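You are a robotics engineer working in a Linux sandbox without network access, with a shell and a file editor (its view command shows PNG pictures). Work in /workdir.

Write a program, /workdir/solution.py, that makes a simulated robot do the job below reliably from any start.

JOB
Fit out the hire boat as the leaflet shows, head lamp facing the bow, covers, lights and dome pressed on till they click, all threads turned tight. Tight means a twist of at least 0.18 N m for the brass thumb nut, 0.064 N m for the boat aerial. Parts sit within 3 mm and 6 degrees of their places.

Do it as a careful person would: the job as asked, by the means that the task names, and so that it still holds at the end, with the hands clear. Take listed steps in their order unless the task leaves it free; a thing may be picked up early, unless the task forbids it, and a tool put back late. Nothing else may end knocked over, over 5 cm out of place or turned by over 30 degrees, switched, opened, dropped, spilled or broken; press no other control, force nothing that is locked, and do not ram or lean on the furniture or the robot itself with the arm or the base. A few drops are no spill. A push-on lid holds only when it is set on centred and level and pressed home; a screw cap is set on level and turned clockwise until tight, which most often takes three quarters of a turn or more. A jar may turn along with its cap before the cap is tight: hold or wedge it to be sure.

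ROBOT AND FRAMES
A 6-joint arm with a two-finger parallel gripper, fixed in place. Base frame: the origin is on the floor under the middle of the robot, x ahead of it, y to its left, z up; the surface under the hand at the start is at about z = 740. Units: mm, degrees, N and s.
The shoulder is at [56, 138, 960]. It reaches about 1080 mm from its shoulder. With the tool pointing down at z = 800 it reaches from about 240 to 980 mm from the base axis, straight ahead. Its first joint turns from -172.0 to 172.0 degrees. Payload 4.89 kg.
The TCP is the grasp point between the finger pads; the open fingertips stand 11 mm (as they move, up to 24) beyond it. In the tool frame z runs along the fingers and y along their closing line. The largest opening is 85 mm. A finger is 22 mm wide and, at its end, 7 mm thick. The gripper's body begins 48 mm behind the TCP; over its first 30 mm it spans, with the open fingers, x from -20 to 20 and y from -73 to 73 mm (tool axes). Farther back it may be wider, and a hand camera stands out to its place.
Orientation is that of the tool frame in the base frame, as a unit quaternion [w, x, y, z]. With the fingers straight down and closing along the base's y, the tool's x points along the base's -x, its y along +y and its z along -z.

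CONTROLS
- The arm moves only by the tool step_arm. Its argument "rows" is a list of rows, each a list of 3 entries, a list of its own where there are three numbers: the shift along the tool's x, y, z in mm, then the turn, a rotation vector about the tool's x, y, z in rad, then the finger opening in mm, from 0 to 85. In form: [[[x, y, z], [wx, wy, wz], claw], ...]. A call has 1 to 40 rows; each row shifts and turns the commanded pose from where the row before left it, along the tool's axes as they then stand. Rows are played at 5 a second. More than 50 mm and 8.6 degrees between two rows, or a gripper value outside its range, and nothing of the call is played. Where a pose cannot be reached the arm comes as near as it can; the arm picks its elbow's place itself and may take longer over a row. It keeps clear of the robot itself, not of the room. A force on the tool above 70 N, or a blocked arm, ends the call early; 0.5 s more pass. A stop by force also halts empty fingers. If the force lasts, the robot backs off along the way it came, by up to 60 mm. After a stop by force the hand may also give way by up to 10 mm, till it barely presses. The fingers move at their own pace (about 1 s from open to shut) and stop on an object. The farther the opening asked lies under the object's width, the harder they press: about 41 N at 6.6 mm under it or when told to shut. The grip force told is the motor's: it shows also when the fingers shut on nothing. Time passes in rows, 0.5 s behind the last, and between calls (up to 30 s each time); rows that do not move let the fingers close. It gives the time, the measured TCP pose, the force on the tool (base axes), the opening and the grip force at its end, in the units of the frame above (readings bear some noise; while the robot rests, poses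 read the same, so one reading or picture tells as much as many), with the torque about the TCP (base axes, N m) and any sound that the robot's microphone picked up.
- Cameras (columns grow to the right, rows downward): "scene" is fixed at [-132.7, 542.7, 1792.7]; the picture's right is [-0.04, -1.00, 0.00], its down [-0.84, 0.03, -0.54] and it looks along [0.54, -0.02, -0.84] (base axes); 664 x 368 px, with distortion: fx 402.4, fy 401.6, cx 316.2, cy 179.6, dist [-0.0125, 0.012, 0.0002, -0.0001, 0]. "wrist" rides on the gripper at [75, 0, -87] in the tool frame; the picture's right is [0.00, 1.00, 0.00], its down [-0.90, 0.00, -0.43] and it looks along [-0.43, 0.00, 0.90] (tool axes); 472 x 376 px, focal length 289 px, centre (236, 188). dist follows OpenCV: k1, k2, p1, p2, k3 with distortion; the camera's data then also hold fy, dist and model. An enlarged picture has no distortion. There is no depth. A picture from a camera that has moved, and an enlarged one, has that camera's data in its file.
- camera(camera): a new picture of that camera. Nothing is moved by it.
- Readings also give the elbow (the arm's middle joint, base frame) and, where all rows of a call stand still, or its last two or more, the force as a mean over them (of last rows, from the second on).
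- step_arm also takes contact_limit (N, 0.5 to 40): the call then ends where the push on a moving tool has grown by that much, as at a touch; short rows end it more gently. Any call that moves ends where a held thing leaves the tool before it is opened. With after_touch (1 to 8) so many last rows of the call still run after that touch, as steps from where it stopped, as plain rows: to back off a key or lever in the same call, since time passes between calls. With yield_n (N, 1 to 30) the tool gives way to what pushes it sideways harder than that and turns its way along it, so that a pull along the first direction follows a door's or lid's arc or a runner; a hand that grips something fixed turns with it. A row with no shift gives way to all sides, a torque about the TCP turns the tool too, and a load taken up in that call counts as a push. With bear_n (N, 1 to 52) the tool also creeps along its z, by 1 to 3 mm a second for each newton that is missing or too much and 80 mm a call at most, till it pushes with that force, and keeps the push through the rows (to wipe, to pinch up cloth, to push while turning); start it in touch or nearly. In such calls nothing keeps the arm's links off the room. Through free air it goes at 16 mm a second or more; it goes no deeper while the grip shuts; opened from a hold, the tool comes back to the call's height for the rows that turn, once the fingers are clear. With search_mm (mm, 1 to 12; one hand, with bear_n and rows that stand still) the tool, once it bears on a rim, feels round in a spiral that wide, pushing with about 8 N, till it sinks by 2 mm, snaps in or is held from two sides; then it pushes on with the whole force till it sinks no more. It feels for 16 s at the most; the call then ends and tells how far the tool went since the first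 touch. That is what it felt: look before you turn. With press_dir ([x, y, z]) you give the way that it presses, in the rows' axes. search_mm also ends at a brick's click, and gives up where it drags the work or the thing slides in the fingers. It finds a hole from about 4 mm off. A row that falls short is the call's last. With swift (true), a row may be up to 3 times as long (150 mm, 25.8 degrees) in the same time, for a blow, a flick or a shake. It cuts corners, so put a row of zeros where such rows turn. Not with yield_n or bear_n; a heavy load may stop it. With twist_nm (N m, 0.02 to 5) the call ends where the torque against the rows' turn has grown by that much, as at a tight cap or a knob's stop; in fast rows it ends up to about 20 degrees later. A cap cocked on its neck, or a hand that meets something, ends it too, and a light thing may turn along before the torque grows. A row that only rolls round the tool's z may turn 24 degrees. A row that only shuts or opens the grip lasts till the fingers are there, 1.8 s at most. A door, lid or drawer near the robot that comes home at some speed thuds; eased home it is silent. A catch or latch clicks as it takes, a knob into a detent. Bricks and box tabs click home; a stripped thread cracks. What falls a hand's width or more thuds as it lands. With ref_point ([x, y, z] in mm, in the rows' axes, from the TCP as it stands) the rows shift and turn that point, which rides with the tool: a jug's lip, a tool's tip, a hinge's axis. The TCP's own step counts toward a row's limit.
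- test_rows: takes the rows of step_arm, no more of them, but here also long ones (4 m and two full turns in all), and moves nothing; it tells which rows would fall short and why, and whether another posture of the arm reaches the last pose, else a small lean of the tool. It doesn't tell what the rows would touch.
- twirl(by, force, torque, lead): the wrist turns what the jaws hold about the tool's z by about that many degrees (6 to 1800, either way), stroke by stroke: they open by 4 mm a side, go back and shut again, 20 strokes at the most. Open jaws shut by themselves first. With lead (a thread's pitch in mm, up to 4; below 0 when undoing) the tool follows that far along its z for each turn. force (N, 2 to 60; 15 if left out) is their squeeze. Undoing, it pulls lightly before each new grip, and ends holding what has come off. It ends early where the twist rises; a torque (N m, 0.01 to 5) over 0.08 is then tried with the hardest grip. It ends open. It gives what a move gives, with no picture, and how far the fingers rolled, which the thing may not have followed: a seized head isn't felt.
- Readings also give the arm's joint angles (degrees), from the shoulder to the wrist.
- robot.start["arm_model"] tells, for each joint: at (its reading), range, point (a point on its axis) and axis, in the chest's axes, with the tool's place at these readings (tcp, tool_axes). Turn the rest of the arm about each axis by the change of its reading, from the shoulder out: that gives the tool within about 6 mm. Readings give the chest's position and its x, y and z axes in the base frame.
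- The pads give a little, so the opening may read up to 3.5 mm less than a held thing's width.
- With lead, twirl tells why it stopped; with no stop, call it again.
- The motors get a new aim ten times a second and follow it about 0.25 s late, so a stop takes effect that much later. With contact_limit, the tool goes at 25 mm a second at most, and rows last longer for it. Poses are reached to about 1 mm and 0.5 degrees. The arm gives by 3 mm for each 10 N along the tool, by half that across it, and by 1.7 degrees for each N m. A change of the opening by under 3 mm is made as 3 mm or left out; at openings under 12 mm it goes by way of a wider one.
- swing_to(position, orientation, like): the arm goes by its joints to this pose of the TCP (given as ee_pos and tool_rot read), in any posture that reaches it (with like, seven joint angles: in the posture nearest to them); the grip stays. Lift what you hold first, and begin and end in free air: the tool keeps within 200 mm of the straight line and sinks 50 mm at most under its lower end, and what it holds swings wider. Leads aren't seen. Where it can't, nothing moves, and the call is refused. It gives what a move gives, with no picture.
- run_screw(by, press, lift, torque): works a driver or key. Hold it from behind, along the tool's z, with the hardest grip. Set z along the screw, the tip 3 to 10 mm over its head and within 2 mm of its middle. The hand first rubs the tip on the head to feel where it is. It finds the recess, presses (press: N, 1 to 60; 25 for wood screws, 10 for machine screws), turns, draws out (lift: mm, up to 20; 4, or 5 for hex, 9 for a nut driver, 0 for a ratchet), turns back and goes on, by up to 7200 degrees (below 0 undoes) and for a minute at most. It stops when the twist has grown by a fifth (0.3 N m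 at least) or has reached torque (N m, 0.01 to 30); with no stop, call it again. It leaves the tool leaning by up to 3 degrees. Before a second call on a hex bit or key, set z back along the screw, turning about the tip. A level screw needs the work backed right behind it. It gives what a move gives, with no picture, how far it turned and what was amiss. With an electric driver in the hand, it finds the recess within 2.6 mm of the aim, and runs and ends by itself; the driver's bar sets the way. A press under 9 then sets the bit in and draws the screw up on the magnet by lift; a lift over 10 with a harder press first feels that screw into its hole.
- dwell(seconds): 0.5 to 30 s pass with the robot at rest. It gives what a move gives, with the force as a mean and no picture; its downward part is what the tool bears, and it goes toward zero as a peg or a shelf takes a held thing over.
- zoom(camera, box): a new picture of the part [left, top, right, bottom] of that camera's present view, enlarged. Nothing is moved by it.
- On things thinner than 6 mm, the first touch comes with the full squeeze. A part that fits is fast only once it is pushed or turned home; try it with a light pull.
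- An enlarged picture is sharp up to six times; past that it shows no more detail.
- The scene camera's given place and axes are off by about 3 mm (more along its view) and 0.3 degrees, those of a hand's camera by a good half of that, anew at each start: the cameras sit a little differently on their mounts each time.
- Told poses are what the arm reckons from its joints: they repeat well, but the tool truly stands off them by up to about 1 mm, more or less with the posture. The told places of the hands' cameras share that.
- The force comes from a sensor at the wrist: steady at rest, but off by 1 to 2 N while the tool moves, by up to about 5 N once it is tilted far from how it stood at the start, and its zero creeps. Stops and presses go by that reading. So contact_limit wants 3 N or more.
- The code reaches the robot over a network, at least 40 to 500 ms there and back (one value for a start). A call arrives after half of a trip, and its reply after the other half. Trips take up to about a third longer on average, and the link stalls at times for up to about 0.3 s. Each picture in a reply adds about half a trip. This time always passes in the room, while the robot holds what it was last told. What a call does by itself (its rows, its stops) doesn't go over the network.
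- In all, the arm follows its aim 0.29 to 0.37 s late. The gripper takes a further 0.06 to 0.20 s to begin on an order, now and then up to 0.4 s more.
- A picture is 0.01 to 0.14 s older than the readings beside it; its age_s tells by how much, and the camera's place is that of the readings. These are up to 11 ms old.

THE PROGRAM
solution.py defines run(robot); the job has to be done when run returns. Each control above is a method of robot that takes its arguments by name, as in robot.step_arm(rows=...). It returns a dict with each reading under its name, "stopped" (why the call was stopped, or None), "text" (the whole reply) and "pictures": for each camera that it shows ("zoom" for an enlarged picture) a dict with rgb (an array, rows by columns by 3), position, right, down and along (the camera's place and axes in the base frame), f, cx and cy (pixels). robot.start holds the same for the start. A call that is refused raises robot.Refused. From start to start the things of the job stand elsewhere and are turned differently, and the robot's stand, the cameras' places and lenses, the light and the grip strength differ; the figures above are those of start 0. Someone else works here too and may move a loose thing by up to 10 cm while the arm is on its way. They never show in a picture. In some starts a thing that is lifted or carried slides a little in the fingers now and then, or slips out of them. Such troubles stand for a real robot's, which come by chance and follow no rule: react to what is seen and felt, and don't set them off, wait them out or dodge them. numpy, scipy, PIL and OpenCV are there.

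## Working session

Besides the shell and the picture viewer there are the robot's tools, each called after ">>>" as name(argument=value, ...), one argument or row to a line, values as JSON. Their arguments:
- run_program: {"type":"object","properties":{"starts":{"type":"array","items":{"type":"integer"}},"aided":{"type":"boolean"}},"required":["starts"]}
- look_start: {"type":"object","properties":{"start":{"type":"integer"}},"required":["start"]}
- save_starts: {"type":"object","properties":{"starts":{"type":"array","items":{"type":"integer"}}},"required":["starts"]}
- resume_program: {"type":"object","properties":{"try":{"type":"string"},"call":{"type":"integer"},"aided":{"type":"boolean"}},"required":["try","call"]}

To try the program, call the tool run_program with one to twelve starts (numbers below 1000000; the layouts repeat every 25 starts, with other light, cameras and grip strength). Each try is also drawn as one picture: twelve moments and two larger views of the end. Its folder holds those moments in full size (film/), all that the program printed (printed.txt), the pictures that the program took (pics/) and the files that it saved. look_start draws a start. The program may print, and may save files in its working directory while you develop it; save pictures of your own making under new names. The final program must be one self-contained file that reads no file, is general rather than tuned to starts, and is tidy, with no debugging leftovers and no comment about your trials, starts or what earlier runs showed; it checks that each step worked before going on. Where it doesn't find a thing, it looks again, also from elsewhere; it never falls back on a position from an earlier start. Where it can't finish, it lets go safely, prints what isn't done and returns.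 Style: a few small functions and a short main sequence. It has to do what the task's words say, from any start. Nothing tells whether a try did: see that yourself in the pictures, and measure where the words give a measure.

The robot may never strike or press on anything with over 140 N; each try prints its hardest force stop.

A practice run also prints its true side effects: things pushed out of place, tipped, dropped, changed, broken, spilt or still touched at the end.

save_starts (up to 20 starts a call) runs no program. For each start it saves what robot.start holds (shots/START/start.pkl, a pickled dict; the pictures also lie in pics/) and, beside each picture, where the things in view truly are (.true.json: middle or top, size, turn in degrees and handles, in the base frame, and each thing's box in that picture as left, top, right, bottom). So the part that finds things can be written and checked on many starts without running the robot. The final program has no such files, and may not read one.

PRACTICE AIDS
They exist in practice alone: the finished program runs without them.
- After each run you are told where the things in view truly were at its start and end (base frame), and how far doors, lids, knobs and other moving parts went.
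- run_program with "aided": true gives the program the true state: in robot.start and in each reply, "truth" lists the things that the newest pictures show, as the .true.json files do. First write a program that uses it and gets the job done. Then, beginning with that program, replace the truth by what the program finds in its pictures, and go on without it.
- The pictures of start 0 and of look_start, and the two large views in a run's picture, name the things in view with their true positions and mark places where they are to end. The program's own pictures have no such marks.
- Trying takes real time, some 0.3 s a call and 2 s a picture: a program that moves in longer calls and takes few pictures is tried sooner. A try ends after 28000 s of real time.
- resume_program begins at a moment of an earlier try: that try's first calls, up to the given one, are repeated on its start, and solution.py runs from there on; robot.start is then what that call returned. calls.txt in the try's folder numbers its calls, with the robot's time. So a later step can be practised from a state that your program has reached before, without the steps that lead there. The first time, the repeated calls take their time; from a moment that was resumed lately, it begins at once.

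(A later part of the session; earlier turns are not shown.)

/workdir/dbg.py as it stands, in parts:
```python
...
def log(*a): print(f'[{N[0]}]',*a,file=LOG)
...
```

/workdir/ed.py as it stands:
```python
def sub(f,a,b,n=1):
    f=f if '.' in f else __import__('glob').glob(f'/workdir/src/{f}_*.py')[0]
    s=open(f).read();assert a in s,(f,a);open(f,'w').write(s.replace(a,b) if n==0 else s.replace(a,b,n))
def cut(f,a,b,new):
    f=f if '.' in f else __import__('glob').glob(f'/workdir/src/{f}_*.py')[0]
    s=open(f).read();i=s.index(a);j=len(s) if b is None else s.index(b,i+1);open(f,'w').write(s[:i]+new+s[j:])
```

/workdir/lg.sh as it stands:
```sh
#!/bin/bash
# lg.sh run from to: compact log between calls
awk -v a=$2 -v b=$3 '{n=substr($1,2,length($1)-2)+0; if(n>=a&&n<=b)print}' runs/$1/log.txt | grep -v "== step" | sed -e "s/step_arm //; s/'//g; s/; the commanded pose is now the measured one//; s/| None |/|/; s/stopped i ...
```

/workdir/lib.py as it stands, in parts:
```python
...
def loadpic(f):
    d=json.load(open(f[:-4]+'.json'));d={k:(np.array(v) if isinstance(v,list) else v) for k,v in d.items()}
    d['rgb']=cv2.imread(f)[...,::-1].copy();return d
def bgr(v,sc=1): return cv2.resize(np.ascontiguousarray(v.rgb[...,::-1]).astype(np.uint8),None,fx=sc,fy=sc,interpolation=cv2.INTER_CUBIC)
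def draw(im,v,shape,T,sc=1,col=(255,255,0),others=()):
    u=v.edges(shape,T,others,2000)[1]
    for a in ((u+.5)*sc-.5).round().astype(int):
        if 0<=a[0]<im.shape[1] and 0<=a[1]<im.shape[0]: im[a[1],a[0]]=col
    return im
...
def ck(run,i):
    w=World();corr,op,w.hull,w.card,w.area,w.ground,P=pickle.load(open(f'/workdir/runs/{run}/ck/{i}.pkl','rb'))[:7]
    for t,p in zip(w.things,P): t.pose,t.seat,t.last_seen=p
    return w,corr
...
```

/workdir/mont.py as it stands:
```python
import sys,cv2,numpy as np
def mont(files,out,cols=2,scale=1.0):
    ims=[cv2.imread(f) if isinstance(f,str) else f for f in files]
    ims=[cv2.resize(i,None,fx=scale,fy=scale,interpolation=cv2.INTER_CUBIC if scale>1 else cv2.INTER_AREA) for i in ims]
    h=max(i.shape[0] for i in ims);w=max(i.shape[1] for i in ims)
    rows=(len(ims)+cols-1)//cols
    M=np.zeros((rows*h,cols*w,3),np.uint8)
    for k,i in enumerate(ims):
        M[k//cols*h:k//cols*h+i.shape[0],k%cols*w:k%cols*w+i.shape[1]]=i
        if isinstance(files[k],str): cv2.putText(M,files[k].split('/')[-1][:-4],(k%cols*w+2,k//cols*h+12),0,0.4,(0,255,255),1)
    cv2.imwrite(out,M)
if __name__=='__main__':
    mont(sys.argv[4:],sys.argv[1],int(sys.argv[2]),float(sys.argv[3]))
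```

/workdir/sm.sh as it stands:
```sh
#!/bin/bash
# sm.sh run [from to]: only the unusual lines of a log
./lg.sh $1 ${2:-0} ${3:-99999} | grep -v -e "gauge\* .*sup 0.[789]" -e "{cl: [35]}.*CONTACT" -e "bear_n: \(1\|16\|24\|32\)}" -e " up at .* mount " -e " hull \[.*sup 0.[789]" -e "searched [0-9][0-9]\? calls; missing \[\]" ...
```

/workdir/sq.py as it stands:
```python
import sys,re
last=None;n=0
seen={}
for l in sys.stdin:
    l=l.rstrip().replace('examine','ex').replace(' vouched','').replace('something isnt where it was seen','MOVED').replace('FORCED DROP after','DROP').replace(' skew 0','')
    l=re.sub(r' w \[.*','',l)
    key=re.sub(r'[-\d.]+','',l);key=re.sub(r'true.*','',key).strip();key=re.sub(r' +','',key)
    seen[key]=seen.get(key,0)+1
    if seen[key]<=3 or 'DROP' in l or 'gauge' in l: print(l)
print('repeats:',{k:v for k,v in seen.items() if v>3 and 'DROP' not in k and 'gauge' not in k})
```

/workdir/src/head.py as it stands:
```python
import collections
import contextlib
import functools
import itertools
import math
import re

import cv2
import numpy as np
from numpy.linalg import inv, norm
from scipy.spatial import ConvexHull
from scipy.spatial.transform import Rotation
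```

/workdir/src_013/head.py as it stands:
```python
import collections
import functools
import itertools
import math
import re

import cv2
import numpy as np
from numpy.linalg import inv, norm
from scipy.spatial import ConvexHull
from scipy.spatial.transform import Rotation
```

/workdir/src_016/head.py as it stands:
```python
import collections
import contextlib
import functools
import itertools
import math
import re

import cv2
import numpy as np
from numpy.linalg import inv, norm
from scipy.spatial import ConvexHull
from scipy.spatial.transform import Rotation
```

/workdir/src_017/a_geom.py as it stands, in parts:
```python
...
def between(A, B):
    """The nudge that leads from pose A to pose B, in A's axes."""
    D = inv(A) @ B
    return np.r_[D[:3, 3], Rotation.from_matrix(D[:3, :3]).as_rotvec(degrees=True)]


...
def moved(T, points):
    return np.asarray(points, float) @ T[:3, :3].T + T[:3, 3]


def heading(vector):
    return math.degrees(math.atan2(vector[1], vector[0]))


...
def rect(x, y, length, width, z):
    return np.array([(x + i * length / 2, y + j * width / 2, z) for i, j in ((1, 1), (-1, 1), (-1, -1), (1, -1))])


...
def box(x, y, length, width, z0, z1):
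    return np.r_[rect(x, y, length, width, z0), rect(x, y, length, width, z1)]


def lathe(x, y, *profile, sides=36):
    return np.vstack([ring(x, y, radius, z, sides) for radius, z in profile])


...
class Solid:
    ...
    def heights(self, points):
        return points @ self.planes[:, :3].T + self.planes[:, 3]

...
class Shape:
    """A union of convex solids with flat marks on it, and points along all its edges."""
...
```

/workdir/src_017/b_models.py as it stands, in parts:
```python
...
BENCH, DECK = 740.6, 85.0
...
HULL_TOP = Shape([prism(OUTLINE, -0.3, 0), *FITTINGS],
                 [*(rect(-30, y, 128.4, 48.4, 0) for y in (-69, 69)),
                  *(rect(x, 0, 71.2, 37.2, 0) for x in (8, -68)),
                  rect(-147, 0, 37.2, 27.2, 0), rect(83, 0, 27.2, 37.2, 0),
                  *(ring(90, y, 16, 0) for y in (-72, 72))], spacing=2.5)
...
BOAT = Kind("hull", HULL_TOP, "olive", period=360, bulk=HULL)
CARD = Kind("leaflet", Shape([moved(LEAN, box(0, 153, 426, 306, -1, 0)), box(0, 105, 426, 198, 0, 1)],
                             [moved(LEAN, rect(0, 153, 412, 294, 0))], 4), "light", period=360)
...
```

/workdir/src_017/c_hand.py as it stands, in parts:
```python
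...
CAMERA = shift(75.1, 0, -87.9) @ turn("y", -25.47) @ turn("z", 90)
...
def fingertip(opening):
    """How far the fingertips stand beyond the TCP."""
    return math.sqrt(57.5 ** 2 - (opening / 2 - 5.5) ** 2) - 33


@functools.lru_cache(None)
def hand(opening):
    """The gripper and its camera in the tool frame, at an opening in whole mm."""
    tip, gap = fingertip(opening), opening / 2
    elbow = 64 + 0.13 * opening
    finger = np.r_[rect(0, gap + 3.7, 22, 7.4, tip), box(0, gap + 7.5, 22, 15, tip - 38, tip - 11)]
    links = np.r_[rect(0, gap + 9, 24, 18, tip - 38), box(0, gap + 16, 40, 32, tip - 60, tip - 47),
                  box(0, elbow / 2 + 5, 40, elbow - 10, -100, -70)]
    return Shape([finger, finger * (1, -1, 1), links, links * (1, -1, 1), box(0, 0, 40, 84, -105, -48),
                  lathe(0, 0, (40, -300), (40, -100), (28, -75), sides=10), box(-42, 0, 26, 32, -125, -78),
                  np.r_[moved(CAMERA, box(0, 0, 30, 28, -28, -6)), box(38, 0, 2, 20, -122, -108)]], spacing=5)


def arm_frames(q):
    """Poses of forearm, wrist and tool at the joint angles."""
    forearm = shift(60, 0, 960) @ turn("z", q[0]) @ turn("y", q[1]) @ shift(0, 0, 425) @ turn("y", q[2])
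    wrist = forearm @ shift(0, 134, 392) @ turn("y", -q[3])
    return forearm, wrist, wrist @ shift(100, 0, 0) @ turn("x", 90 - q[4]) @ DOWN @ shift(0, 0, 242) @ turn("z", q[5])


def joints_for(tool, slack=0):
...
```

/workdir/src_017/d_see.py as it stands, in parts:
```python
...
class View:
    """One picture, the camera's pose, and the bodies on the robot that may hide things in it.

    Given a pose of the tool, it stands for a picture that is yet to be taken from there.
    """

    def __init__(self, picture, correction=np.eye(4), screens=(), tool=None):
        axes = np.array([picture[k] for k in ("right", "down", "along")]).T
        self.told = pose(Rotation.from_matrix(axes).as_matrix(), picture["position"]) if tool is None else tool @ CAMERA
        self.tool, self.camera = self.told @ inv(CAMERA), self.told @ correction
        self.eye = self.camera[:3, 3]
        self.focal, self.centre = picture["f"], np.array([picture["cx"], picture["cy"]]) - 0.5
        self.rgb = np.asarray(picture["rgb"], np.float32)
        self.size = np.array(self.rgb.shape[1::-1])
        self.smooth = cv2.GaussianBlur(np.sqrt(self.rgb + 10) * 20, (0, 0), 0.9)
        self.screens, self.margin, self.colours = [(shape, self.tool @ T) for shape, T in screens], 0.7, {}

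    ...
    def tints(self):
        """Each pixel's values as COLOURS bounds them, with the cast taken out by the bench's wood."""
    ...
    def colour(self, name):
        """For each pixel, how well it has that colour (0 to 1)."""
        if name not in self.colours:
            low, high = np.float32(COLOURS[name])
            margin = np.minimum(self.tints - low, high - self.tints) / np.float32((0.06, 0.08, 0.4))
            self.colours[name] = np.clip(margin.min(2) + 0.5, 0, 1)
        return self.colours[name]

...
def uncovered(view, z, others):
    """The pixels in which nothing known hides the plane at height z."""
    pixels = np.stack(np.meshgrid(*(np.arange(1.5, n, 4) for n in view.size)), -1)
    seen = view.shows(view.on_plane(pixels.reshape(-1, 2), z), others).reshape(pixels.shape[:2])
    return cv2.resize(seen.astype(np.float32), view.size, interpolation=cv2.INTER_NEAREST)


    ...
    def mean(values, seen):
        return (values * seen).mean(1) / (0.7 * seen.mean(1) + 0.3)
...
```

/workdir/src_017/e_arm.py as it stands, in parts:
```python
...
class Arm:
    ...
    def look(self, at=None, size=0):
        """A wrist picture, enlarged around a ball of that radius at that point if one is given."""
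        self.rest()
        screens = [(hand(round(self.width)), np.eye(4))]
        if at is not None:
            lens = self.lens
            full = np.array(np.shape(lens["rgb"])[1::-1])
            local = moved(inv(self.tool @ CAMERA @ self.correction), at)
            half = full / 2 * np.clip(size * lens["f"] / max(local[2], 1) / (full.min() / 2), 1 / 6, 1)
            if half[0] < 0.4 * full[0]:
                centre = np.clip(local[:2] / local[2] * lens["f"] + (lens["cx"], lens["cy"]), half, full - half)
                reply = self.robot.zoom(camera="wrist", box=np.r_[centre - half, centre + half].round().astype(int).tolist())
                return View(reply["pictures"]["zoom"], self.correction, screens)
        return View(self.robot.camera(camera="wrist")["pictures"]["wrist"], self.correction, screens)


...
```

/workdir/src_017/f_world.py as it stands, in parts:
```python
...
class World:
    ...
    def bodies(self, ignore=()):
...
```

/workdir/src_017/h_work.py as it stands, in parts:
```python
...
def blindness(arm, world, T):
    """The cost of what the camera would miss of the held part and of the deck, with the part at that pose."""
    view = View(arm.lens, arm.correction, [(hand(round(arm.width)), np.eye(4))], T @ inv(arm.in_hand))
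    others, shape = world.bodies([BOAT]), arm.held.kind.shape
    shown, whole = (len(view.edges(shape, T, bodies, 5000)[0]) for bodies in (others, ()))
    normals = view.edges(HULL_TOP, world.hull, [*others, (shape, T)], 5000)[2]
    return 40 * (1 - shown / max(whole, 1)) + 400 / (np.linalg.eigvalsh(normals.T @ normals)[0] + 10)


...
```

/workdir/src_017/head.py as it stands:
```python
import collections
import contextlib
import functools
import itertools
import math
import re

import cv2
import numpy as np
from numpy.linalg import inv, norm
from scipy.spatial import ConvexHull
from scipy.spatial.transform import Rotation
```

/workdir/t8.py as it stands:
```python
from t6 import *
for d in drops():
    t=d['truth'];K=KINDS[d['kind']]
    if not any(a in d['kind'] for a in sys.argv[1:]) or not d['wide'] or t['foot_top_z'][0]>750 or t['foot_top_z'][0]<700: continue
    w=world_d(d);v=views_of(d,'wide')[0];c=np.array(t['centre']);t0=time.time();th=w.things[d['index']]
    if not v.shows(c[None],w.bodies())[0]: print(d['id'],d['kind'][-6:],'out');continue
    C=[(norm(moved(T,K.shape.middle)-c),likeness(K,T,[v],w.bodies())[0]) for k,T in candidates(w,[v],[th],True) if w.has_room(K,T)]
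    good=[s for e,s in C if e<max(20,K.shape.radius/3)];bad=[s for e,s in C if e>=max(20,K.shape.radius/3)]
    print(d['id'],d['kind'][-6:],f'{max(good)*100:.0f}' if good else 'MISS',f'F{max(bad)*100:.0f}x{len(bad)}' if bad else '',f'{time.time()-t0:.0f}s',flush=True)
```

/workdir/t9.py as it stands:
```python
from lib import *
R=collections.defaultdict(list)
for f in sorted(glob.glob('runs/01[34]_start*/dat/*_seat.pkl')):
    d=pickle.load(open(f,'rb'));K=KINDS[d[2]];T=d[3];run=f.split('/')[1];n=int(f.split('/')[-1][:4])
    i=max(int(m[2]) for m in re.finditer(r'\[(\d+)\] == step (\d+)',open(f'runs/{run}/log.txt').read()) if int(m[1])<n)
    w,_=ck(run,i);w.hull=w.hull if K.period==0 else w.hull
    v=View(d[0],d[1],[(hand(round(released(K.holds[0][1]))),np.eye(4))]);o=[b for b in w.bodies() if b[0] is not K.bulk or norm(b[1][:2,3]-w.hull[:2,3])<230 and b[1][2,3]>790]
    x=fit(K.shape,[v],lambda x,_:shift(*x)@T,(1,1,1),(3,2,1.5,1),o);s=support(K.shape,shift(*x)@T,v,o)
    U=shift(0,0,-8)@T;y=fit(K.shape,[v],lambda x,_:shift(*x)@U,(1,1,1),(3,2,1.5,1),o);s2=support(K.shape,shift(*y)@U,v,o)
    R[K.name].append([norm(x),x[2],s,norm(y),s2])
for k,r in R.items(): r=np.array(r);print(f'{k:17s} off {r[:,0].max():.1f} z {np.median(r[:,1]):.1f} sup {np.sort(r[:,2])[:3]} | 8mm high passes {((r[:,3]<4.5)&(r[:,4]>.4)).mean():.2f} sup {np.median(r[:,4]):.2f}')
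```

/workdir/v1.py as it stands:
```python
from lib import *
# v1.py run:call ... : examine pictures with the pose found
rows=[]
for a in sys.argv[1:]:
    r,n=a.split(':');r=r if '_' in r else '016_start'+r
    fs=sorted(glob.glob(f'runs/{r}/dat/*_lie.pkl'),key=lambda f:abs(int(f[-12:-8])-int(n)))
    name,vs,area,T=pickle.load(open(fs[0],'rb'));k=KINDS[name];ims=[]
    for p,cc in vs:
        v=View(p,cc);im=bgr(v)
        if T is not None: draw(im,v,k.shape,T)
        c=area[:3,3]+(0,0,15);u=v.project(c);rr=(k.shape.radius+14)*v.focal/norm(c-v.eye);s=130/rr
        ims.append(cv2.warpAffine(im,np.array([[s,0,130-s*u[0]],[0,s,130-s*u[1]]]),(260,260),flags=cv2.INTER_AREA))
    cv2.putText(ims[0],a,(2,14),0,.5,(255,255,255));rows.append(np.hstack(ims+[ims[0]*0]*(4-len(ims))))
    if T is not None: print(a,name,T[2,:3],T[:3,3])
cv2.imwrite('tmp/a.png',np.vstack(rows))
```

View /workdir/tmp/a.png

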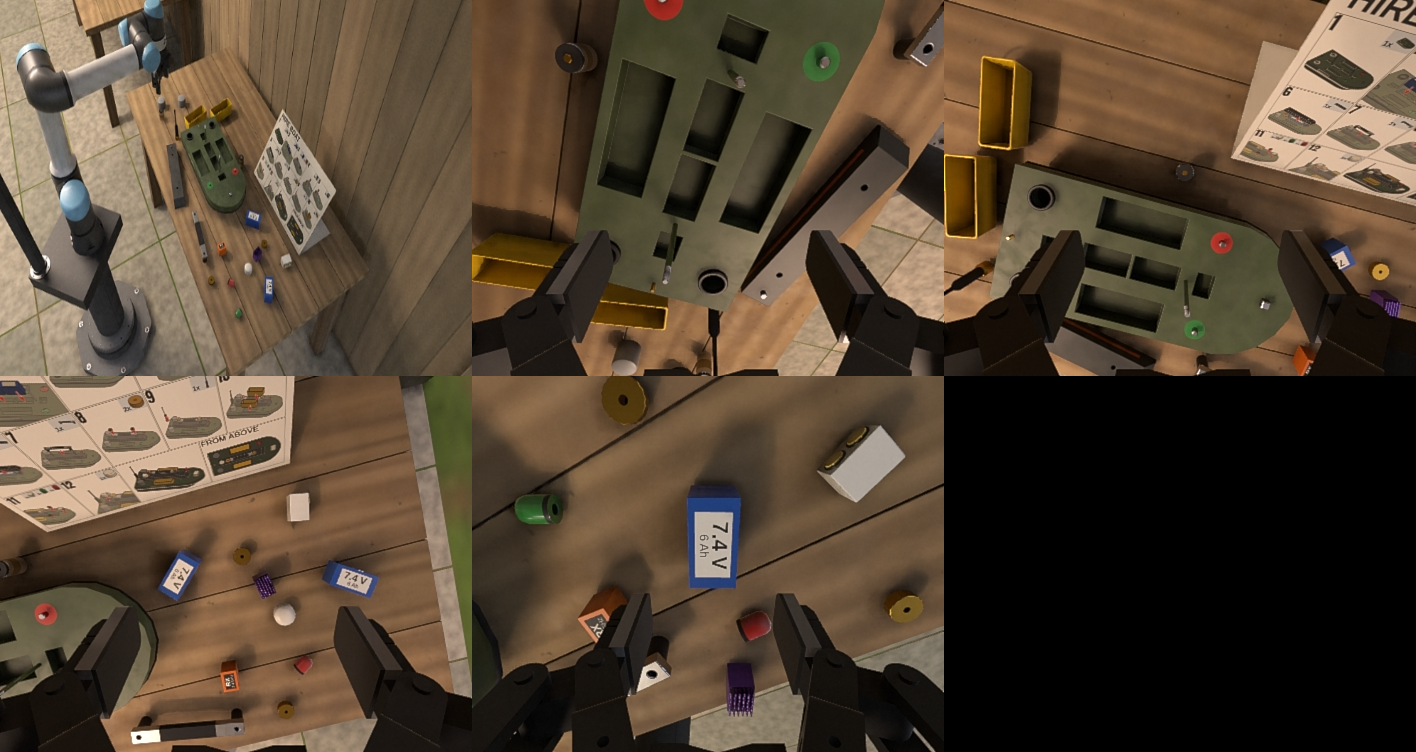

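```bash
cd /workdir; cat > w1.py <<'E'
from lib import *
def raw(rgb):
    r,g,b=np.log(cv2.GaussianBlur(np.float32(rgb),(0,0),.6)+8).transpose(2,0,1);return np.dstack([r-g,b-g,np.maximum(np.maximum(r,g),b)])
for r in sorted(glob.glob('runs/01[67]_*')):
    out=[]
    for n in ('020_wrist','023_wrist','026_wrist','029_wrist','031_wrist'):
        f=f'{r}/pics/{n}.png'
        if not os.path.exists(f): continue
        t=raw(cv2.imread(f)[...,::-1]).reshape(-1,3);t=t[(t[:,2]>4.3)&(t[:,0]>.05)&(t[:,1]<-.1)]
        out.append(np.median(t,0))
    t=raw(cv2.imread(f'{r}/pics/004_scene.png')[...,::-1]).reshape(-1,3);t=t[(t[:,2]>4.3)&(t[:,0]>.05)&(t[:,1]<-.1)]
    print(r[5:],np.median(out,0),'scene',np.median(t,0))
E
python3 w1.py
```

```text
016_start25 [ 0.2  -0.24  4.85] scene [ 0.21 -0.26  4.8 ]
016_start26 [ 0.21 -0.26  4.75] scene [ 0.15 -0.25  4.71]
016_start27 [ 0.18 -0.27  4.79] scene [ 0.15 -0.23  4.71]
016_start28 [ 0.22 -0.28  4.86] scene [ 0.17 -0.25  4.79]
016_start29 [ 0.19 -0.29  4.82] scene [ 0.2  -0.28  4.83]
016_start30 [ 0.2  -0.27  4.9 ] scene [ 0.19 -0.27  4.87]
016_start31 [ 0.18 -0.25  4.93] scene [ 0.12 -0.24  4.83]
016_start32 [ 0.18 -0.25  4.81] scene [ 0.17 -0.25  4.77]
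017_start50 [ 0.2  -0.28  4.84] scene [ 0.19 -0.3   4.9 ]
017_start51 [ 0.18 -0.23  5.04] scene [ 0.19 -0.29  4.92]
017_start52 [ 0.27 -0.31  4.89] scene [ 0.17 -0.26  4.83]
017_start53 [ 0.21 -0.3   4.65] scene [ 0.14 -0.26  4.76]
017_start54 [ 0.19 -0.27  4.77] scene [ 0.21 -0.29  4.82]
017_start55 [ 0.19 -0.28  4.76] scene [ 0.15 -0.26  4.78]
017_start56 [ 0.22 -0.29  4.85] scene [ 0.21 -0.31  4.91]
017_start57 [ 0.22 -0.26  4.86] scene [ 0.17 -0.24  4.88]
017_start58 [ 0.23 -0.31  4.74] scene [ 0.19 -0.29  4.85]
017_start59 [ 0.17 -0.26  4.94] scene [ 0.14 -0.24  4.83]
017_start60 [ 0.24 -0.33  4.88] scene [ 0.15 -0.29  4.84]
017_start61 [ 0.22 -0.28  4.8 ] scene [ 0.2  -0.28  4.98]
```

```bash
cd /workdir; cat > w2.py <<'E'
from lib import *
r='017_start52';w,c=ck(r,0)
V=[View(loadpic(f'runs/{r}/pics/{n:03d}_wrist.png'),c,[(hand(85),np.eye(4))]) for n in (20,23,26,29,31) if os.path.exists(f'runs/{r}/pics/{n:03d}_wrist.png')]
print(w.area, len(V))
ims=[]
for v in V[:3]:
    free=uncovered(v,BENCH+2,w.bodies());print(free.mean(),[round(float(v.colour(n).mean()),3) for n in ('blue','wood','olive')], v.tints[...,:2].reshape(-1,2).mean(0))
    ims+=[draw(bgr(v),v,CARD.shape,w.card),cv2.cvtColor((free*255).astype(np.uint8),cv2.COLOR_GRAY2BGR),cv2.cvtColor((v.colour('blue')*255).astype(np.uint8),cv2.COLOR_GRAY2BGR)]
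mont(ims,'tmp/a.png',3)
E
python3 w2.py; ls runs/017_start52/pics | sed -n 20,34p | tr '\n' ' '
```

```text
[[  0.7    0.72   0.   538.11]
 [ -0.72   0.7    0.   483.44]
 [  0.     0.     1.   740.6 ]
 [  0.     0.     0.     1.  ]] 3
0.0 [0.003, 0.501, 0.189] [ 0.13 -0.32]
0.0 [0.008, 0.504, 0.092] [ 0.13 -0.25]
0.0 [0.002, 0.452, 0.178] [ 0.13 -0.27]
023_wrist.png 027_wrist.json 027_wrist.png 031_wrist.json 031_wrist.png 034_wrist.json 034_wrist.png 038_wrist.json 038_wrist.png 042_wrist.json 042_wrist.png 046_wrist.json 046_wrist.png 049_wrist.json 049_wrist.png 
```

View /workdir/tmp/a.png

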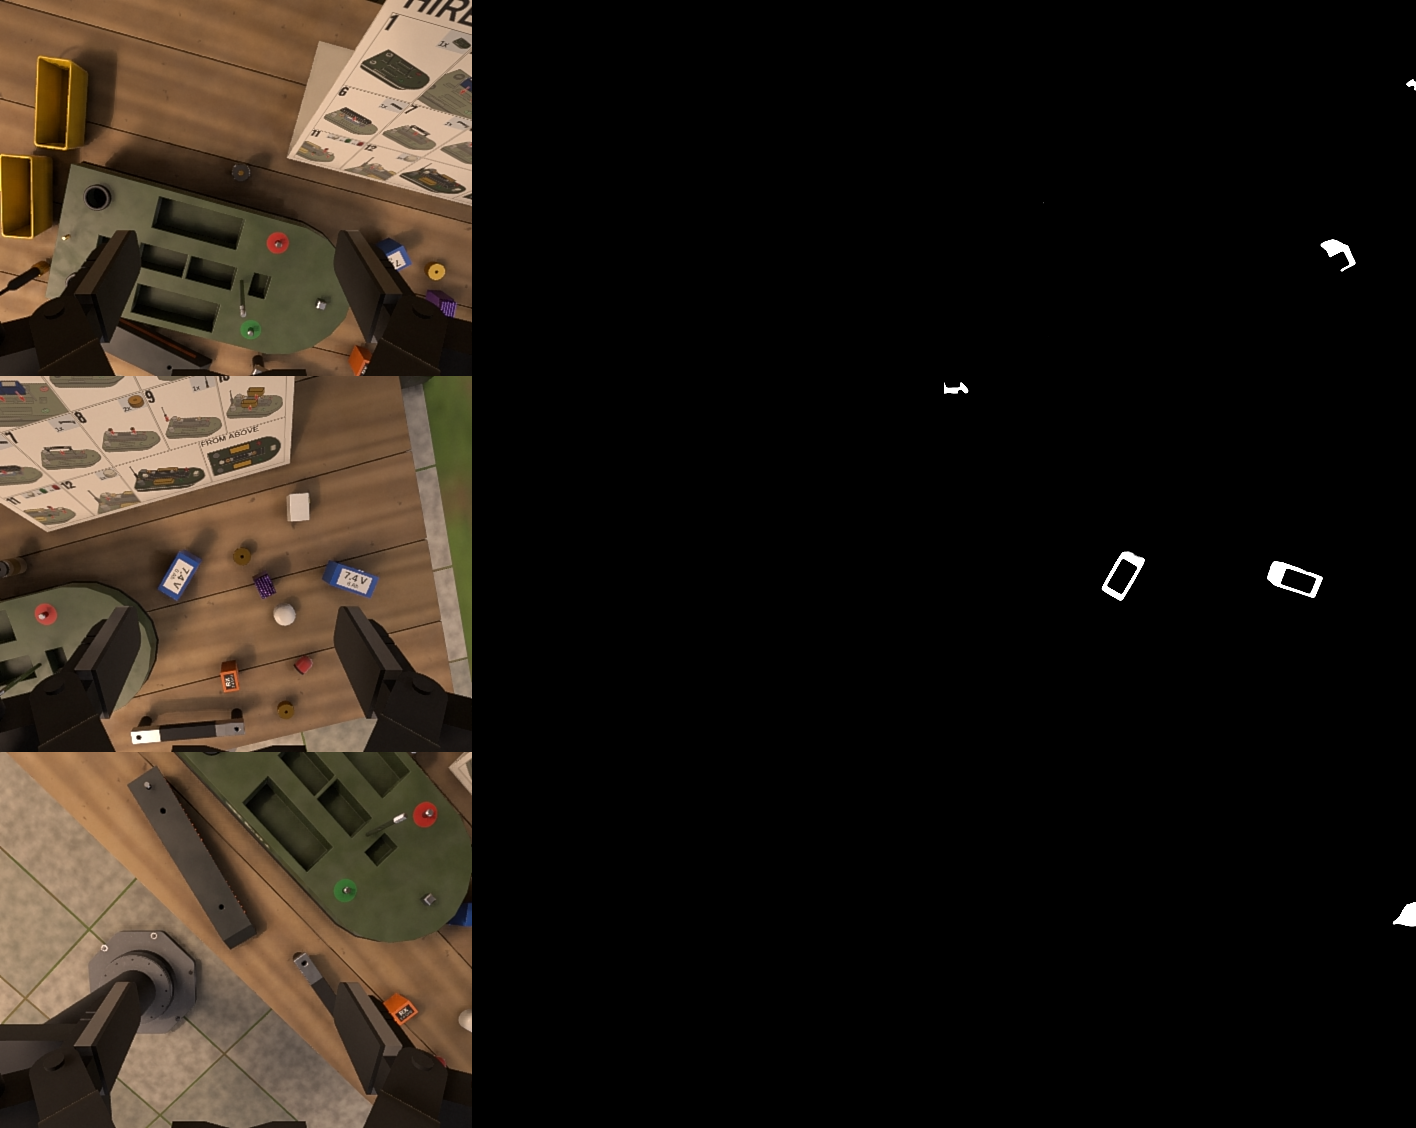

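```bash
cd /workdir; python3 - <<'E'
from lib import *
for r in sorted(glob.glob('runs/01[67]_*')):
    w,c=ck(r[5:],0);print(r[5:],between(np.eye(4),c),round(hand(85).solids[-1].heights((CAMERA@c)[:3,3]).max(),1))
E
echo; ./sm.sh 017_start57 | python3 sq.py
```

```text
016_start25 [ 0.74 -0.37 -1.69  0.04 -0.13 -0.08] 3.3
016_start26 [-0.38  1.4   1.67 -0.03 -0.09 -0.02] 6.5
016_start27 [-0.09 -0.91 -0.99  0.12  0.11  0.06] 4.0
016_start28 [-0.65  0.79 -0.32  0.08  0.05  0.05] 4.6
016_start29 [ 0.95  1.17  1.6   0.15  0.03 -0.01] 6.5
016_start30 [ 0.97 -0.17  0.72 -0.1  -0.1  -0.07] 5.7
016_start31 [ 1.49  0.08  0.91  0.02  0.07 -0.01] 5.8
016_start32 [ 0.62 -1.22 -3.   -0.16 -0.09 -0.07] 2.0
017_start50 [ 0.72  0.3  -0.09 -0.02  0.1   0.03] 4.8
017_start51 [ 0.66  0.33 -1.82 -0.03  0.13  0.04] 3.1
017_start52 [-0.83  0.67 -4.45  0.13  0.09  0.08] 0.5
017_start53 [-0.07  0.35  1.95 -0.1   0.09  0.05] 6.9
017_start54 [-0.09 -0.15 -1.53 -0.07 -0.1  -0.03] 3.4
017_start55 [-0.37  0.25 -1.14  0.02  0.04  0.03] 3.8
017_start56 [-0.74 -0.95  3.7   0.15  0.07  0.07] 8.7
017_start57 [-1.2  -1.06 -0.42  0.14 -0.15 -0.04] 4.6
017_start58 [-1.67 -0.24 -0.47  0.05 -0.16 -0.02] 4.5
017_start59 [-0.44  0.32 -1.51 -0.09 -0.13 -0.05] 3.4
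017_start60 [ 1.81  1.03  1.57  0.06  0.08 -0.01] 6.4
017_start61 [-2.1   0.44 -3.12 -0.03 -0.09  0.02] 1.8

[31] survey missing []
[71] !! pick the fingers did not close on it
[83] ex power pack up off 0 n3 like 0.89 true d1 tilt0
[88] !! confirm MOVED
[103] ex thumb nut up off 0 n4 like 0.81 true d1 tilt0
[209] drive motor up at [535. 865. 741.] haul tilt 30 w 28 cost 0
[240] ex drive motor up off 1 n4 like 0.50 true d1 tilt0
[374] {bear_n: 10, search_mm: 3.5} dz=1.4 w 24.0 | went: [0.6, -1.6, -0.9]
[405] twirl {by: 1080, torque: 0.27} dz=5.2 w 44.0 | fingers rolled: 1060.0 / strokes: 7
[406] twirl {by: 1080, torque: 0.27} dz=3.5 w 44.0 | fingers rolled: 900.0 / strokes: 6
[407] twirl {by: 1080, torque: 0.27} dz=3.1 w 44.0 | TWIST | fingers rolled: 202.0 / strokes: 4
[408] twirl {by: 1080, torque: 0.27} dz=3.0 w 44.0 | TWIST | fingers rolled: 0.0 / strokes: 2
[437] twirl {by: 1080, torque: 0.27} dz=5.0 w 44.4 | fingers rolled: 1070.0 / strokes: 7
[439] twirl {by: 1080, torque: 0.27} dz=2.5 w 44.0 | TWIST | fingers rolled: 202.0 / strokes: 4
[464] gauge [ 0.4 -0. -1.1 -0. 0. -0. ] sup 0.83 w 8.0
[510] {bear_n: 10, search_mm: 3.5} dz=-2.3 w 2.8 | row 5: SANK | went: [-0.4, 0.0, -25.2]
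[512] {cl: 5} dz=-2.3 w 2.8 |
[531] gauge [ 0.5 0.1 -0. -0.7 1.1 -0. ] sup 0.87 w 2.8
[539] {bear_n: 10, search_mm: 3.5} dz=-2.1 w 2.8 | row 5: SANK | went: [-0.9, -0.8, -25.5]
[541] {cl: 5} dz=-1.9 w 2.8 |
[557] lamp kept 0.89
[562] gauge [-0.2 -0. -0.1 0. 1.6 -0. ] sup 0.95 w 42.0
[563] !! relocate the hull isnt where it was seen
[584] ex head lamp up off 0 n4 like 0.87
[595] lamp kept 0.1
[601] !! relocate the hull isnt where it was seen
[605] gauge [-0.2 0. 0.2 -0. 1.4 0. ] sup 0.95 w 42.0
[622] ex head lamp up off 0 n4 like 0.87
[633] lamp kept 0.81
[638] gauge [ 0.3 0. -0. -0. -1.4 -0. ] sup 0.92 w 42.0
[639] !! relocate the hull isnt where it was seen
[643] gauge [-0.3 0. 0.2 -0. 2.6 -0. ] sup 0.96 w 42.0
[660] ex head lamp up off 0 n4 like 0.84
[671] gauge [-1. -0.1 0.4 -0. 0. 0. ] sup 0.83 w 42.0
[676] gauge [ 0.2 0. -0.1 -0. 1.2 0. ] sup 0.87 w 42.0
[747] gauge [-0.9 -0.2 0.4 -0. 0. 0. ] sup 0.90 w 42.0
[775] end
repeats: {'[]twirl{by:,torque:}dz=w|fingersrolled:/strokes:': 4, '[]twirl{by:,torque:}dz=w|TWIST|fingersrolled:/strokes:': 6, '[]lampkept': 6, '[]!!relocatethehullisntwhereitwasseen': 6, '[]exheadlampupoffnlike': 6}
```

```bash
cd /workdir; ./sm.sh 017_start51 | python3 sq.py
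```

```text
[31] survey missing []
[119] radio receiver up at [1058. 233. 741.] haul tilt 30 w 36 cost 2.0
[150] ex radio receiver up off 0 n4 like 0.74 true d1 tilt0
[165] gauge [ 0.3 -0. 3.6 -0. 0. 0. ] sup 0.91 w 25.9
[225] !! pick the fingers did not close on it
[240] ex drive motor up off 2 n4 like 0.50 true d1 tilt0
[270] {bear_n: 10, search_mm: 3.5} dz=0.5 w 27.6 | row 5: SANK | went: [0.3, 0.3, -21.1]
[327] {bear_n: 10, search_mm: 3.5} dz=2.9 w 45.6 | went: [1.0, -1.4, -4.1]
[337] cowl up at [369. 372. 741.] drag
[361] ex cowl up off 0 n4 like 0.59 true d1 tilt0
[401] gauge [-0.1 -0. 2. 0. -0. -0. ] sup 0.87 w 24.0
[405] gauge [ 0.7 -0.1 -1.3 -0. 0. -0. ] sup 0.92 w 24.0
[413] gauge [-0.7 -0. 0.9 -0. -0. -0. ] sup 0.82 w 24.0
[453] twirl {by: 1080, torque: 0.27} dz=3.7 w 44.9 | fingers rolled: 1060.0 / strokes: 7
[454] twirl {by: 1080, torque: 0.27} dz=0.7 w 44.9 | fingers rolled: 900.0 / strokes: 6
[455] twirl {by: 1080, torque: 0.27} dz=0.8 w 45.1 | TWIST | fingers rolled: 230.0 / strokes: 4
[456] twirl {by: 1080, torque: 0.27} dz=0.8 w 44.4 | TWIST | fingers rolled: 1.0 / strokes: 2
[485] twirl {by: 1080, torque: 0.27} dz=6.1 w 43.9 | fingers rolled: 1060.0 / strokes: 7
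[487] twirl {by: 1080, torque: 0.27} dz=4.0 w 44.4 | TWIST | fingers rolled: 204.0 / strokes: 4
[545] gauge [-0.3 0.4 -0.3 -2.1 -2.3 -0. ] sup 0.89 w 2.9
[561] {bear_n: 10, search_mm: 3.5} dz=2.1 w 2.9 | went: [-7.2, -6.3, -2.2]
[583] hull [-0.4 2.3 -0.1 0. 0. 0.2] sup 0.65
[591] hull [-0.3 -0.5 0. 0. -0. 0.1] sup 0.62
[598] {bear_n: 10, search_mm: 3.5} dz=23.5 w 3.1 | went: [0.2, -1.5, -1.2]
[606] gauge [-0.2 0.2 -1.2 -0.8 -0. 0. ] sup 0.85 w 2.9
[607] hull [-0. 0.2 0. 0. -0. 0. ] sup 0.64
[626] gauge [ 0.1 -0.3 0.9 0.8 0. 0. ] sup 0.88 w 2.9
[648] gauge [ 0.1 -0.4 5.4 2. -0. 0. ] sup 0.87 w 2.9
[649] {cl: 7} dz=-49.3 w 2.9 |
[665] ex hopper up off 4 n4 like 0.74 true d1 tilt0
[679] gauge [ 0.1 0. -0.9 -0.7 0. 0. ] sup 0.86 w 2.9
[723] gauge [-0.1 0.1 -0.8 -0.7 0. 0. ] sup 0.85 w 2.9
[746] {cl: 7} dz=-55.2 w 2.9 |
[762] ex hopper up off 2 n4 like 0.75 true d1 tilt0
[762] GAVE UP too long
[773] gauge [-1. -0. 0.7 -0. -1.4 0. ] sup 0.90 w 42.0
[773] lamp kept 0.94
[777] gauge [-0.2 -0. -0.1 -0. 2.1 0. ] sup 0.94 w 42.0
[793] {bear_n: 10, search_mm: 3.5} dz=2.4 w 42.0 | row 5: SANK | went: [2.8, -0.2, 0.1]
[803] green light x at [857. 277. 752.] haul tilt 90 w 23 cost 6.0
[807] confirm [ 0. 1.5 -0.7 6.5 -0. 0.1] like 0.68
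[834] ex green light x off 1 n4 like 0.78 true d1 tilt90
[834] green light x at [740. 109. 752.] right tilt 60 w 23 cost 9.0
[848] gauge [ 0.8 -0. -0.9 -0. 0. -0. ] sup 0.97 w 22.8
[865] ex green light up off 1 n4 like 0.77 true d1 tilt0
[891] {bear_n: 10, search_mm: 3.5} dz=6.5 w 22.8 | row 5: SANK | went: [0.8, -1.2, -2.5]
[901] red light x at [781. 469. 752.] haul tilt 90 w 23 cost 6.0
[911] !! pick the fingers did not close on it
[926] ex red light x off 3 n4 like 0.61 true d1 tilt90
[926] red light x at [762. 477. 752.] haul tilt 90 w 23 cost 6.0
[957] ex red light x off 0 n4 like 0.83 true d1 tilt90
[957] red light x at [716. 152. 752.] right tilt 60 w 23 cost 9.0
[989] ex red light up off 1 n4 like 0.77 true d2 tilt0
[1007] gauge [ 0.5 -0. -1. 0. 0. 0. ] sup 0.97 w 22.3
[1045] gauge [-1.9 0.1 4.3 -0. 0. 0. ] sup 0.80 w 36.0
[1053] gauge [-0.6 -0.1 1.2 0. 0. -0. ] sup 0.78 w 36.0
[1067] {bear_n: 30} dz=12.1 w 0.0 | heard: snap
[1074] end
repeats: {'[]{bear_n:,search_mm:}dz=w|went:[,,]': 15, '[]twirl{by:,torque:}dz=w|fingersrolled:/strokes:': 5, '[]twirl{by:,torque:}dz=w|TWIST|fingersrolled:/strokes:': 5, '[]hull[]sup': 13}
```

```bash
cd /workdir; python3 - <<'E'
from ed import *
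cut('c','@functools.lru_cache(None)\ndef hand','def arm_frames','''@functools.lru_cache(None)
def jaws(opening):
    """The fingers, their links and the palm in the tool frame, at an opening in whole mm."""
    tip, half = fingertip(opening), opening / 2
    elbow = 64 + 0.13 * opening
    finger = np.r_[rect(0, half + 3.7, 22, 7.4, tip), box(0, half + 7.5, 22, 15, tip - 38, tip - 11)]
    links = np.r_[rect(0, half + 9, 24, 18, tip - 38), box(0, half + 16, 40, 32, tip - 60, tip - 47),
                  box(0, elbow / 2 + 5, 40, elbow - 10, -100, -70)]
    return Shape([finger, finger * (1, -1, 1), links, links * (1, -1, 1), box(0, 0, 40, 84, -105, -48)], spacing=5)


@functools.lru_cache(None)
def hand(opening):
    """The whole gripper with its camera."""
    return Shape([*(solid.corners for solid in jaws(opening).solids),
                  lathe(0, 0, (40, -300), (40, -100), (28, -75), sides=10), box(-42, 0, 26, 32, -125, -78),
                  np.r_[moved(CAMERA, box(0, 0, 30, 28, -28, -6)), box(38, 0, 2, 20, -122, -108)]], spacing=5)


''')
sub('d','''    """One picture, the camera's pose, and the bodies on the robot that may hide things in it.

    Given''','''    """One picture and the camera's pose; the hand's camera has the jaws in front of it, at that opening.

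    Given''')
sub('d','correction=np.eye(4), screens=(), tool=None','correction=np.eye(4), opening=None, tool=None')
sub('d','self.screens, self.margin, self.colours = [(shape, self.tool @ T) for shape, T in screens], 0.7, {}','self.screens = [] if opening is None else [(jaws(round(opening)), self.tool)]\n        self.margin, self.colours = 0.7, {}')
sub('e','        screens = [(hand(round(self.width)), np.eye(4))]\n','')
sub('e','self.correction, screens)','self.correction, self.width)',0)
sub('h','[(hand(round(arm.width)), np.eye(4))], T @ inv(arm.in_hand))','arm.width, T @ inv(arm.in_hand))')
import re,glob
for f in ['lib.py','c4.py','u6.py','t9.py','v1.py','t6.py','t4.py','t8.py','w2.py']:
    s=open(f).read();s2=re.sub(r"\[\(hand\((.*?)\),np\.eye\(4\)\)\]",r"\1",s);open(f,'w').write(s2)
E
python3 - <<'E'
from lib import *
r='017_start57'
print([f.split('/')[-1] for f in sorted(glob.glob(f'runs/{r}/pics/56*.png'))+sorted(glob.glob(f'runs/{r}/pics/60*.png'))])
w,c=ck(r,15);print(w.hull[:3,3],heading(w.hull[:,0]))
ims=[]
for n in (563,601,639):
    v=View(loadpic(f'runs/{r}/pics/{n}_wrist.png'),c,42);ims.append(draw(bgr(v),v,HULL_TOP,w.hull,others=w.bodies([BOAT])))
mont(ims,'tmp/a.png',3)
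E
./lg.sh 017_start57 500 563
```

```text
['567_zoom.png', '600_zoom.png', '607_zoom.png', '608_zoom.png']
[539.44 487.31 826.06] 132.94444015774332
[503] hull [ 0.8 -0.5 -0.8 -0. -0. 0.1] sup 0.84
[509] {cl: 5} dz=23.2 F [0.4, 0.3, 1.3] w 2.8 | row 5: CONTACT | 
[510] {bear_n: 10, search_mm: 3.5} dz=-2.3 F [-0.2, 0.4, 1.0] w 2.8 | row 5: SANK | went: [-0.4, 0.0, -25.2]
[511] {bear_n: 1} dz=-2.2 F [-0.6, 0.3, 0.4] w 2.8 | 
[512] {cl: 5} dz=-2.3 F [-0.4, 0.4, 1.0] w 2.8 | 
[517] hopper up at [277. 778. 741.] mount tilt 0 w 2.9 cost 0.0 skew 0 clock 1280.1 real 1917
[528] gauge* [-0.2 -0.1 1.8 1.4 -0. -0. ] sup 0.86 w 2.8
[531] gauge [ 0.5 0.1 -0. -0.7 1.1 -0. ] sup 0.87 w 2.8
[532] hull [-0.2 -0.8 -0.1 -0. 0. -0.1] sup 0.91
[536] hull [ 0.6 0. 0.4 -0. 0. -0.1] sup 0.78
[538] {cl: 5} dz=23.8 F [-0.1, 0.8, 0.1] w 2.8 | row 5: CONTACT | 
[539] {bear_n: 10, search_mm: 3.5} dz=-2.1 F [-0.2, 0.8, 1.1] w 2.8 | row 5: SANK | went: [-0.9, -0.8, -25.5]
[540] {bear_n: 1} dz=-1.9 F [0.0, 0.7, 0.4] w 2.8 | 
[541] {cl: 5} dz=-1.9 F [0.0, 0.8, 0.8] w 2.8 | 
[546] head lamp up at [795. 176. 741.] mount tilt 0 w 42 cost 0.0 skew 0 clock 1326.1 real 1981
[557] lamp kept 0.89
[558] gauge* [ 0.2 0. -0.5 -0. -0. 0. ] sup 0.90 w 42.0
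[562] gauge [-0.2 -0. -0.1 0. 1.6 -0. ] sup 0.95 w 42.0
[563] !! relocate the hull isnt where it was seen w [42.0, 42.0, 42.0]Traceback (most recent call last):
  File "<stdin>", line 7, in <module>
  File "/workdir/lib.py", line 11, in loadpic
    d=json.load(open(f[:-4]+'.json'));d={k:(np.array(v) if isinstance(v,list) else v) for k,v in d.items()}
                ~~~~^^^^^^^^^^^^^^^^
FileNotFoundError: [Errno 2] No such file or directory: 'runs/017_start57/pics/563_wrist.json'
```

View /workdir/tmp/a.png

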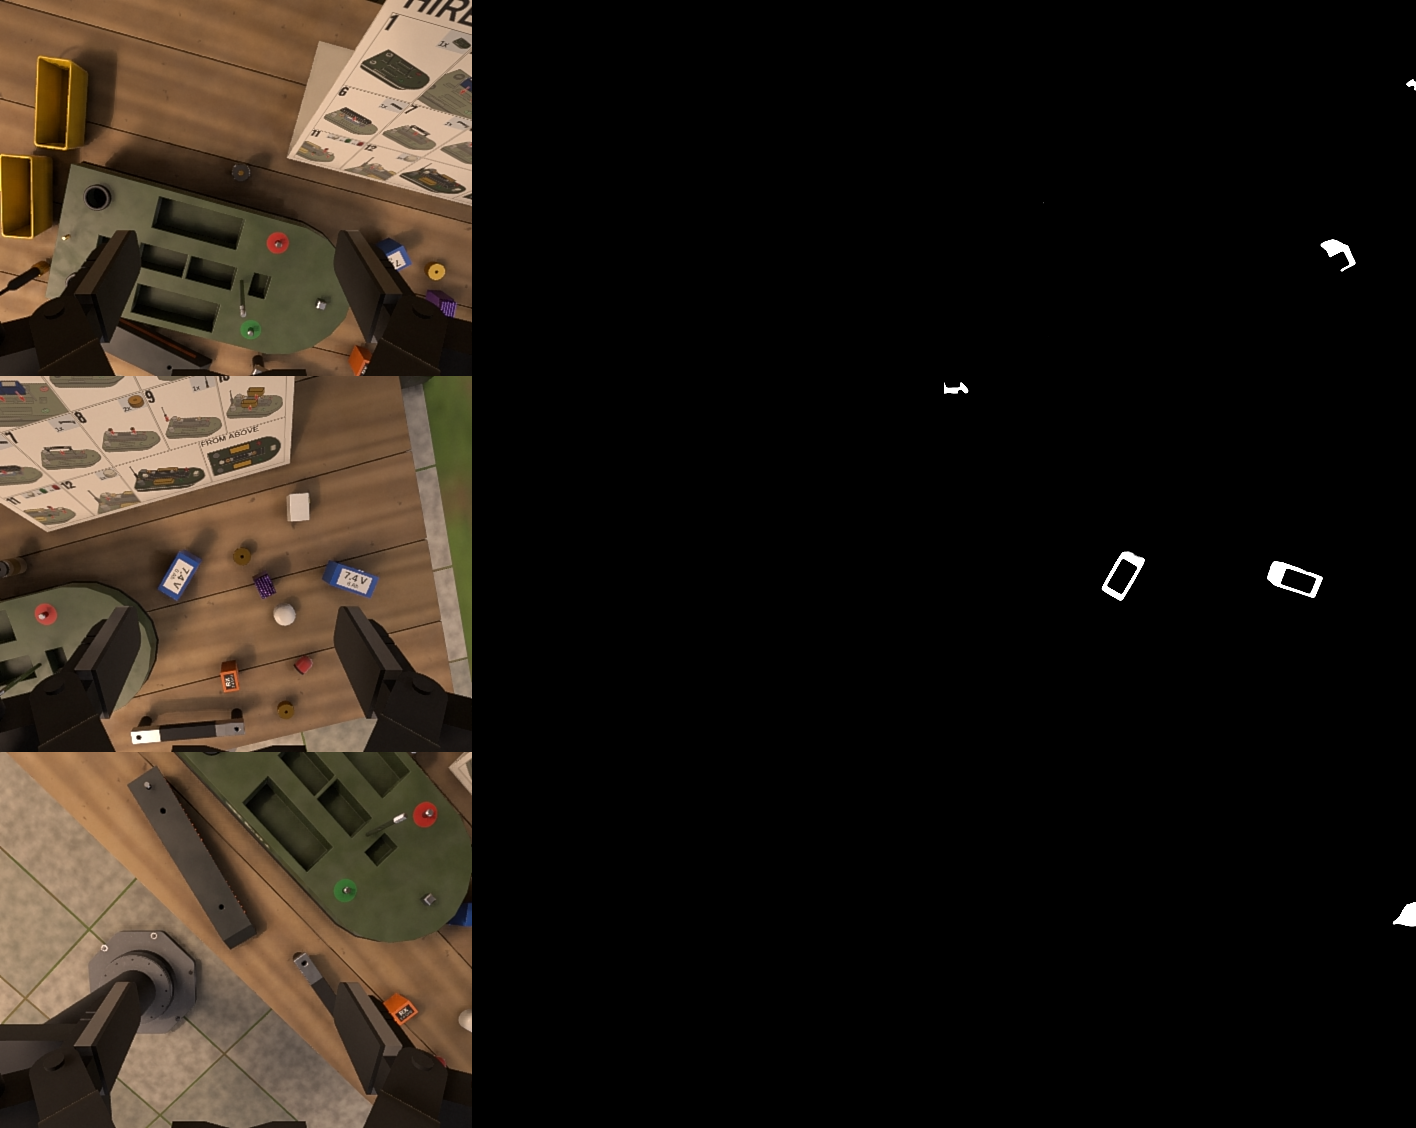

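```bash
cd /workdir; ls runs/017_start57/pics | grep png | awk -F_ '$1>=535' | tr '\n' ' '; ls runs/017_start57/dat | awk -F_ '$1>=535 && $1<=610' | tr '\n' ' '; sed -n 540,564p runs/017_start57/calls.txt | tr '\n' ';'; python3 - <<'E'
from lib import *
r='017_start57'
w,c=ck(r,15)
ims=[]
for f in [f for f in sorted(glob.glob(f'runs/{r}/pics/*.png')) if int(f.split('/')[-1].split('_')[0])>=540][:12]:
    v=View(loadpic(f),c,42);im=draw(bgr(v),v,HULL_TOP,w.hull,others=w.bodies([BOAT]));cv2.putText(im,f.split('/')[-1],(5,20),0,.6,(255,255,255),2);ims.append(cv2.resize(im,(378,300)))
mont(ims,'tmp/a.png',4)
E
```

```text
540_wrist.png 543_wrist.png 544_wrist.png 547_wrist.png 548_wrist.png 551_wrist.png 552_wrist.png 555_wrist.png 556_wrist.png 567_zoom.png 570_wrist.png 571_zoom.png 578_wrist.png 581_wrist.png 582_wrist.png 585_wrist.png 586_wrist.png 596_zoom.png 599_wrist.png 600_zoom.png 607_zoom.png 608_zoom.png 613_zoom.png 614_wrist.png 618_zoom.png 626_zoom.png 629_zoom.png 632_zoom.png 635_zoom.png 638_wrist.png 639_zoom.png 647_zoom.png 648_zoom.png 652_zoom.png 653_wrist.png 657_zoom.png 665_zoom.png 668_zoom.png 671_zoom.png 674_zoom.png 678_wrist.png 679_zoom.png 686_zoom.png 687_zoom.png 691_zoom.png 692_wrist.png 696_zoom.png 704_zoom.png 707_zoom.png 710_zoom.png 713_zoom.png 717_wrist.png 718_zoom.png 725_zoom.png 726_zoom.png 730_zoom.png 731_wrist.png 735_zoom.png 743_zoom.png 746_zoom.png 749_zoom.png 752_zoom.png 756_wrist.png 757_zoom.png 764_zoom.png 765_zoom.png 769_zoom.png 770_wrist.png 774_zoom.png 782_zoom.png 785_zoom.png 788_zoom.png 791_zoom.png 794_wrist.png 795_zoom.png 803_zoom.png 804_zoom.png 808_zoom.png 809_wrist.png 813_zoom.png 821_zoom.png 824_zoom.png 827_zoom.png 830_zoom.png 0535_hand.pkl 0536_hull.pkl 0550_see.pkl 0557_hand.pkl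 0558_hand.pkl 0562_hand.pkl 0567_hand.pkl 0584_lie.pkl 0588_see.pkl 0595_hand.pkl 0596_hand.pkl 0600_hand.pkl 0605_hand.pkl 540 1320.0 s step_arm;541 1321.0 s step_arm;542 1322.3 s step_arm;543 1323.7 s step_arm;544 1324.9 s step_arm;545 1326.1 s dwell;546 1326.2 s zoom;547 1329.6 s step_arm;548 1330.8 s dwell;549 1330.9 s camera;550 1331.2 s zoom;551 1333.0 s step_arm;552 1335.4 s step_arm;553 1336.3 s step_arm;554 1338.1 s step_arm;555 1340.3 s step_arm;556 1341.4 s dwell;557 1341.6 s zoom;558 1341.8 s zoom;559 1350.9 s step_arm;560 1353.7 s step_arm;561 1354.8 s dwell;562 1354.9 s zoom;563 1355.2 s camera;564 1364.8 s step_arm;
```

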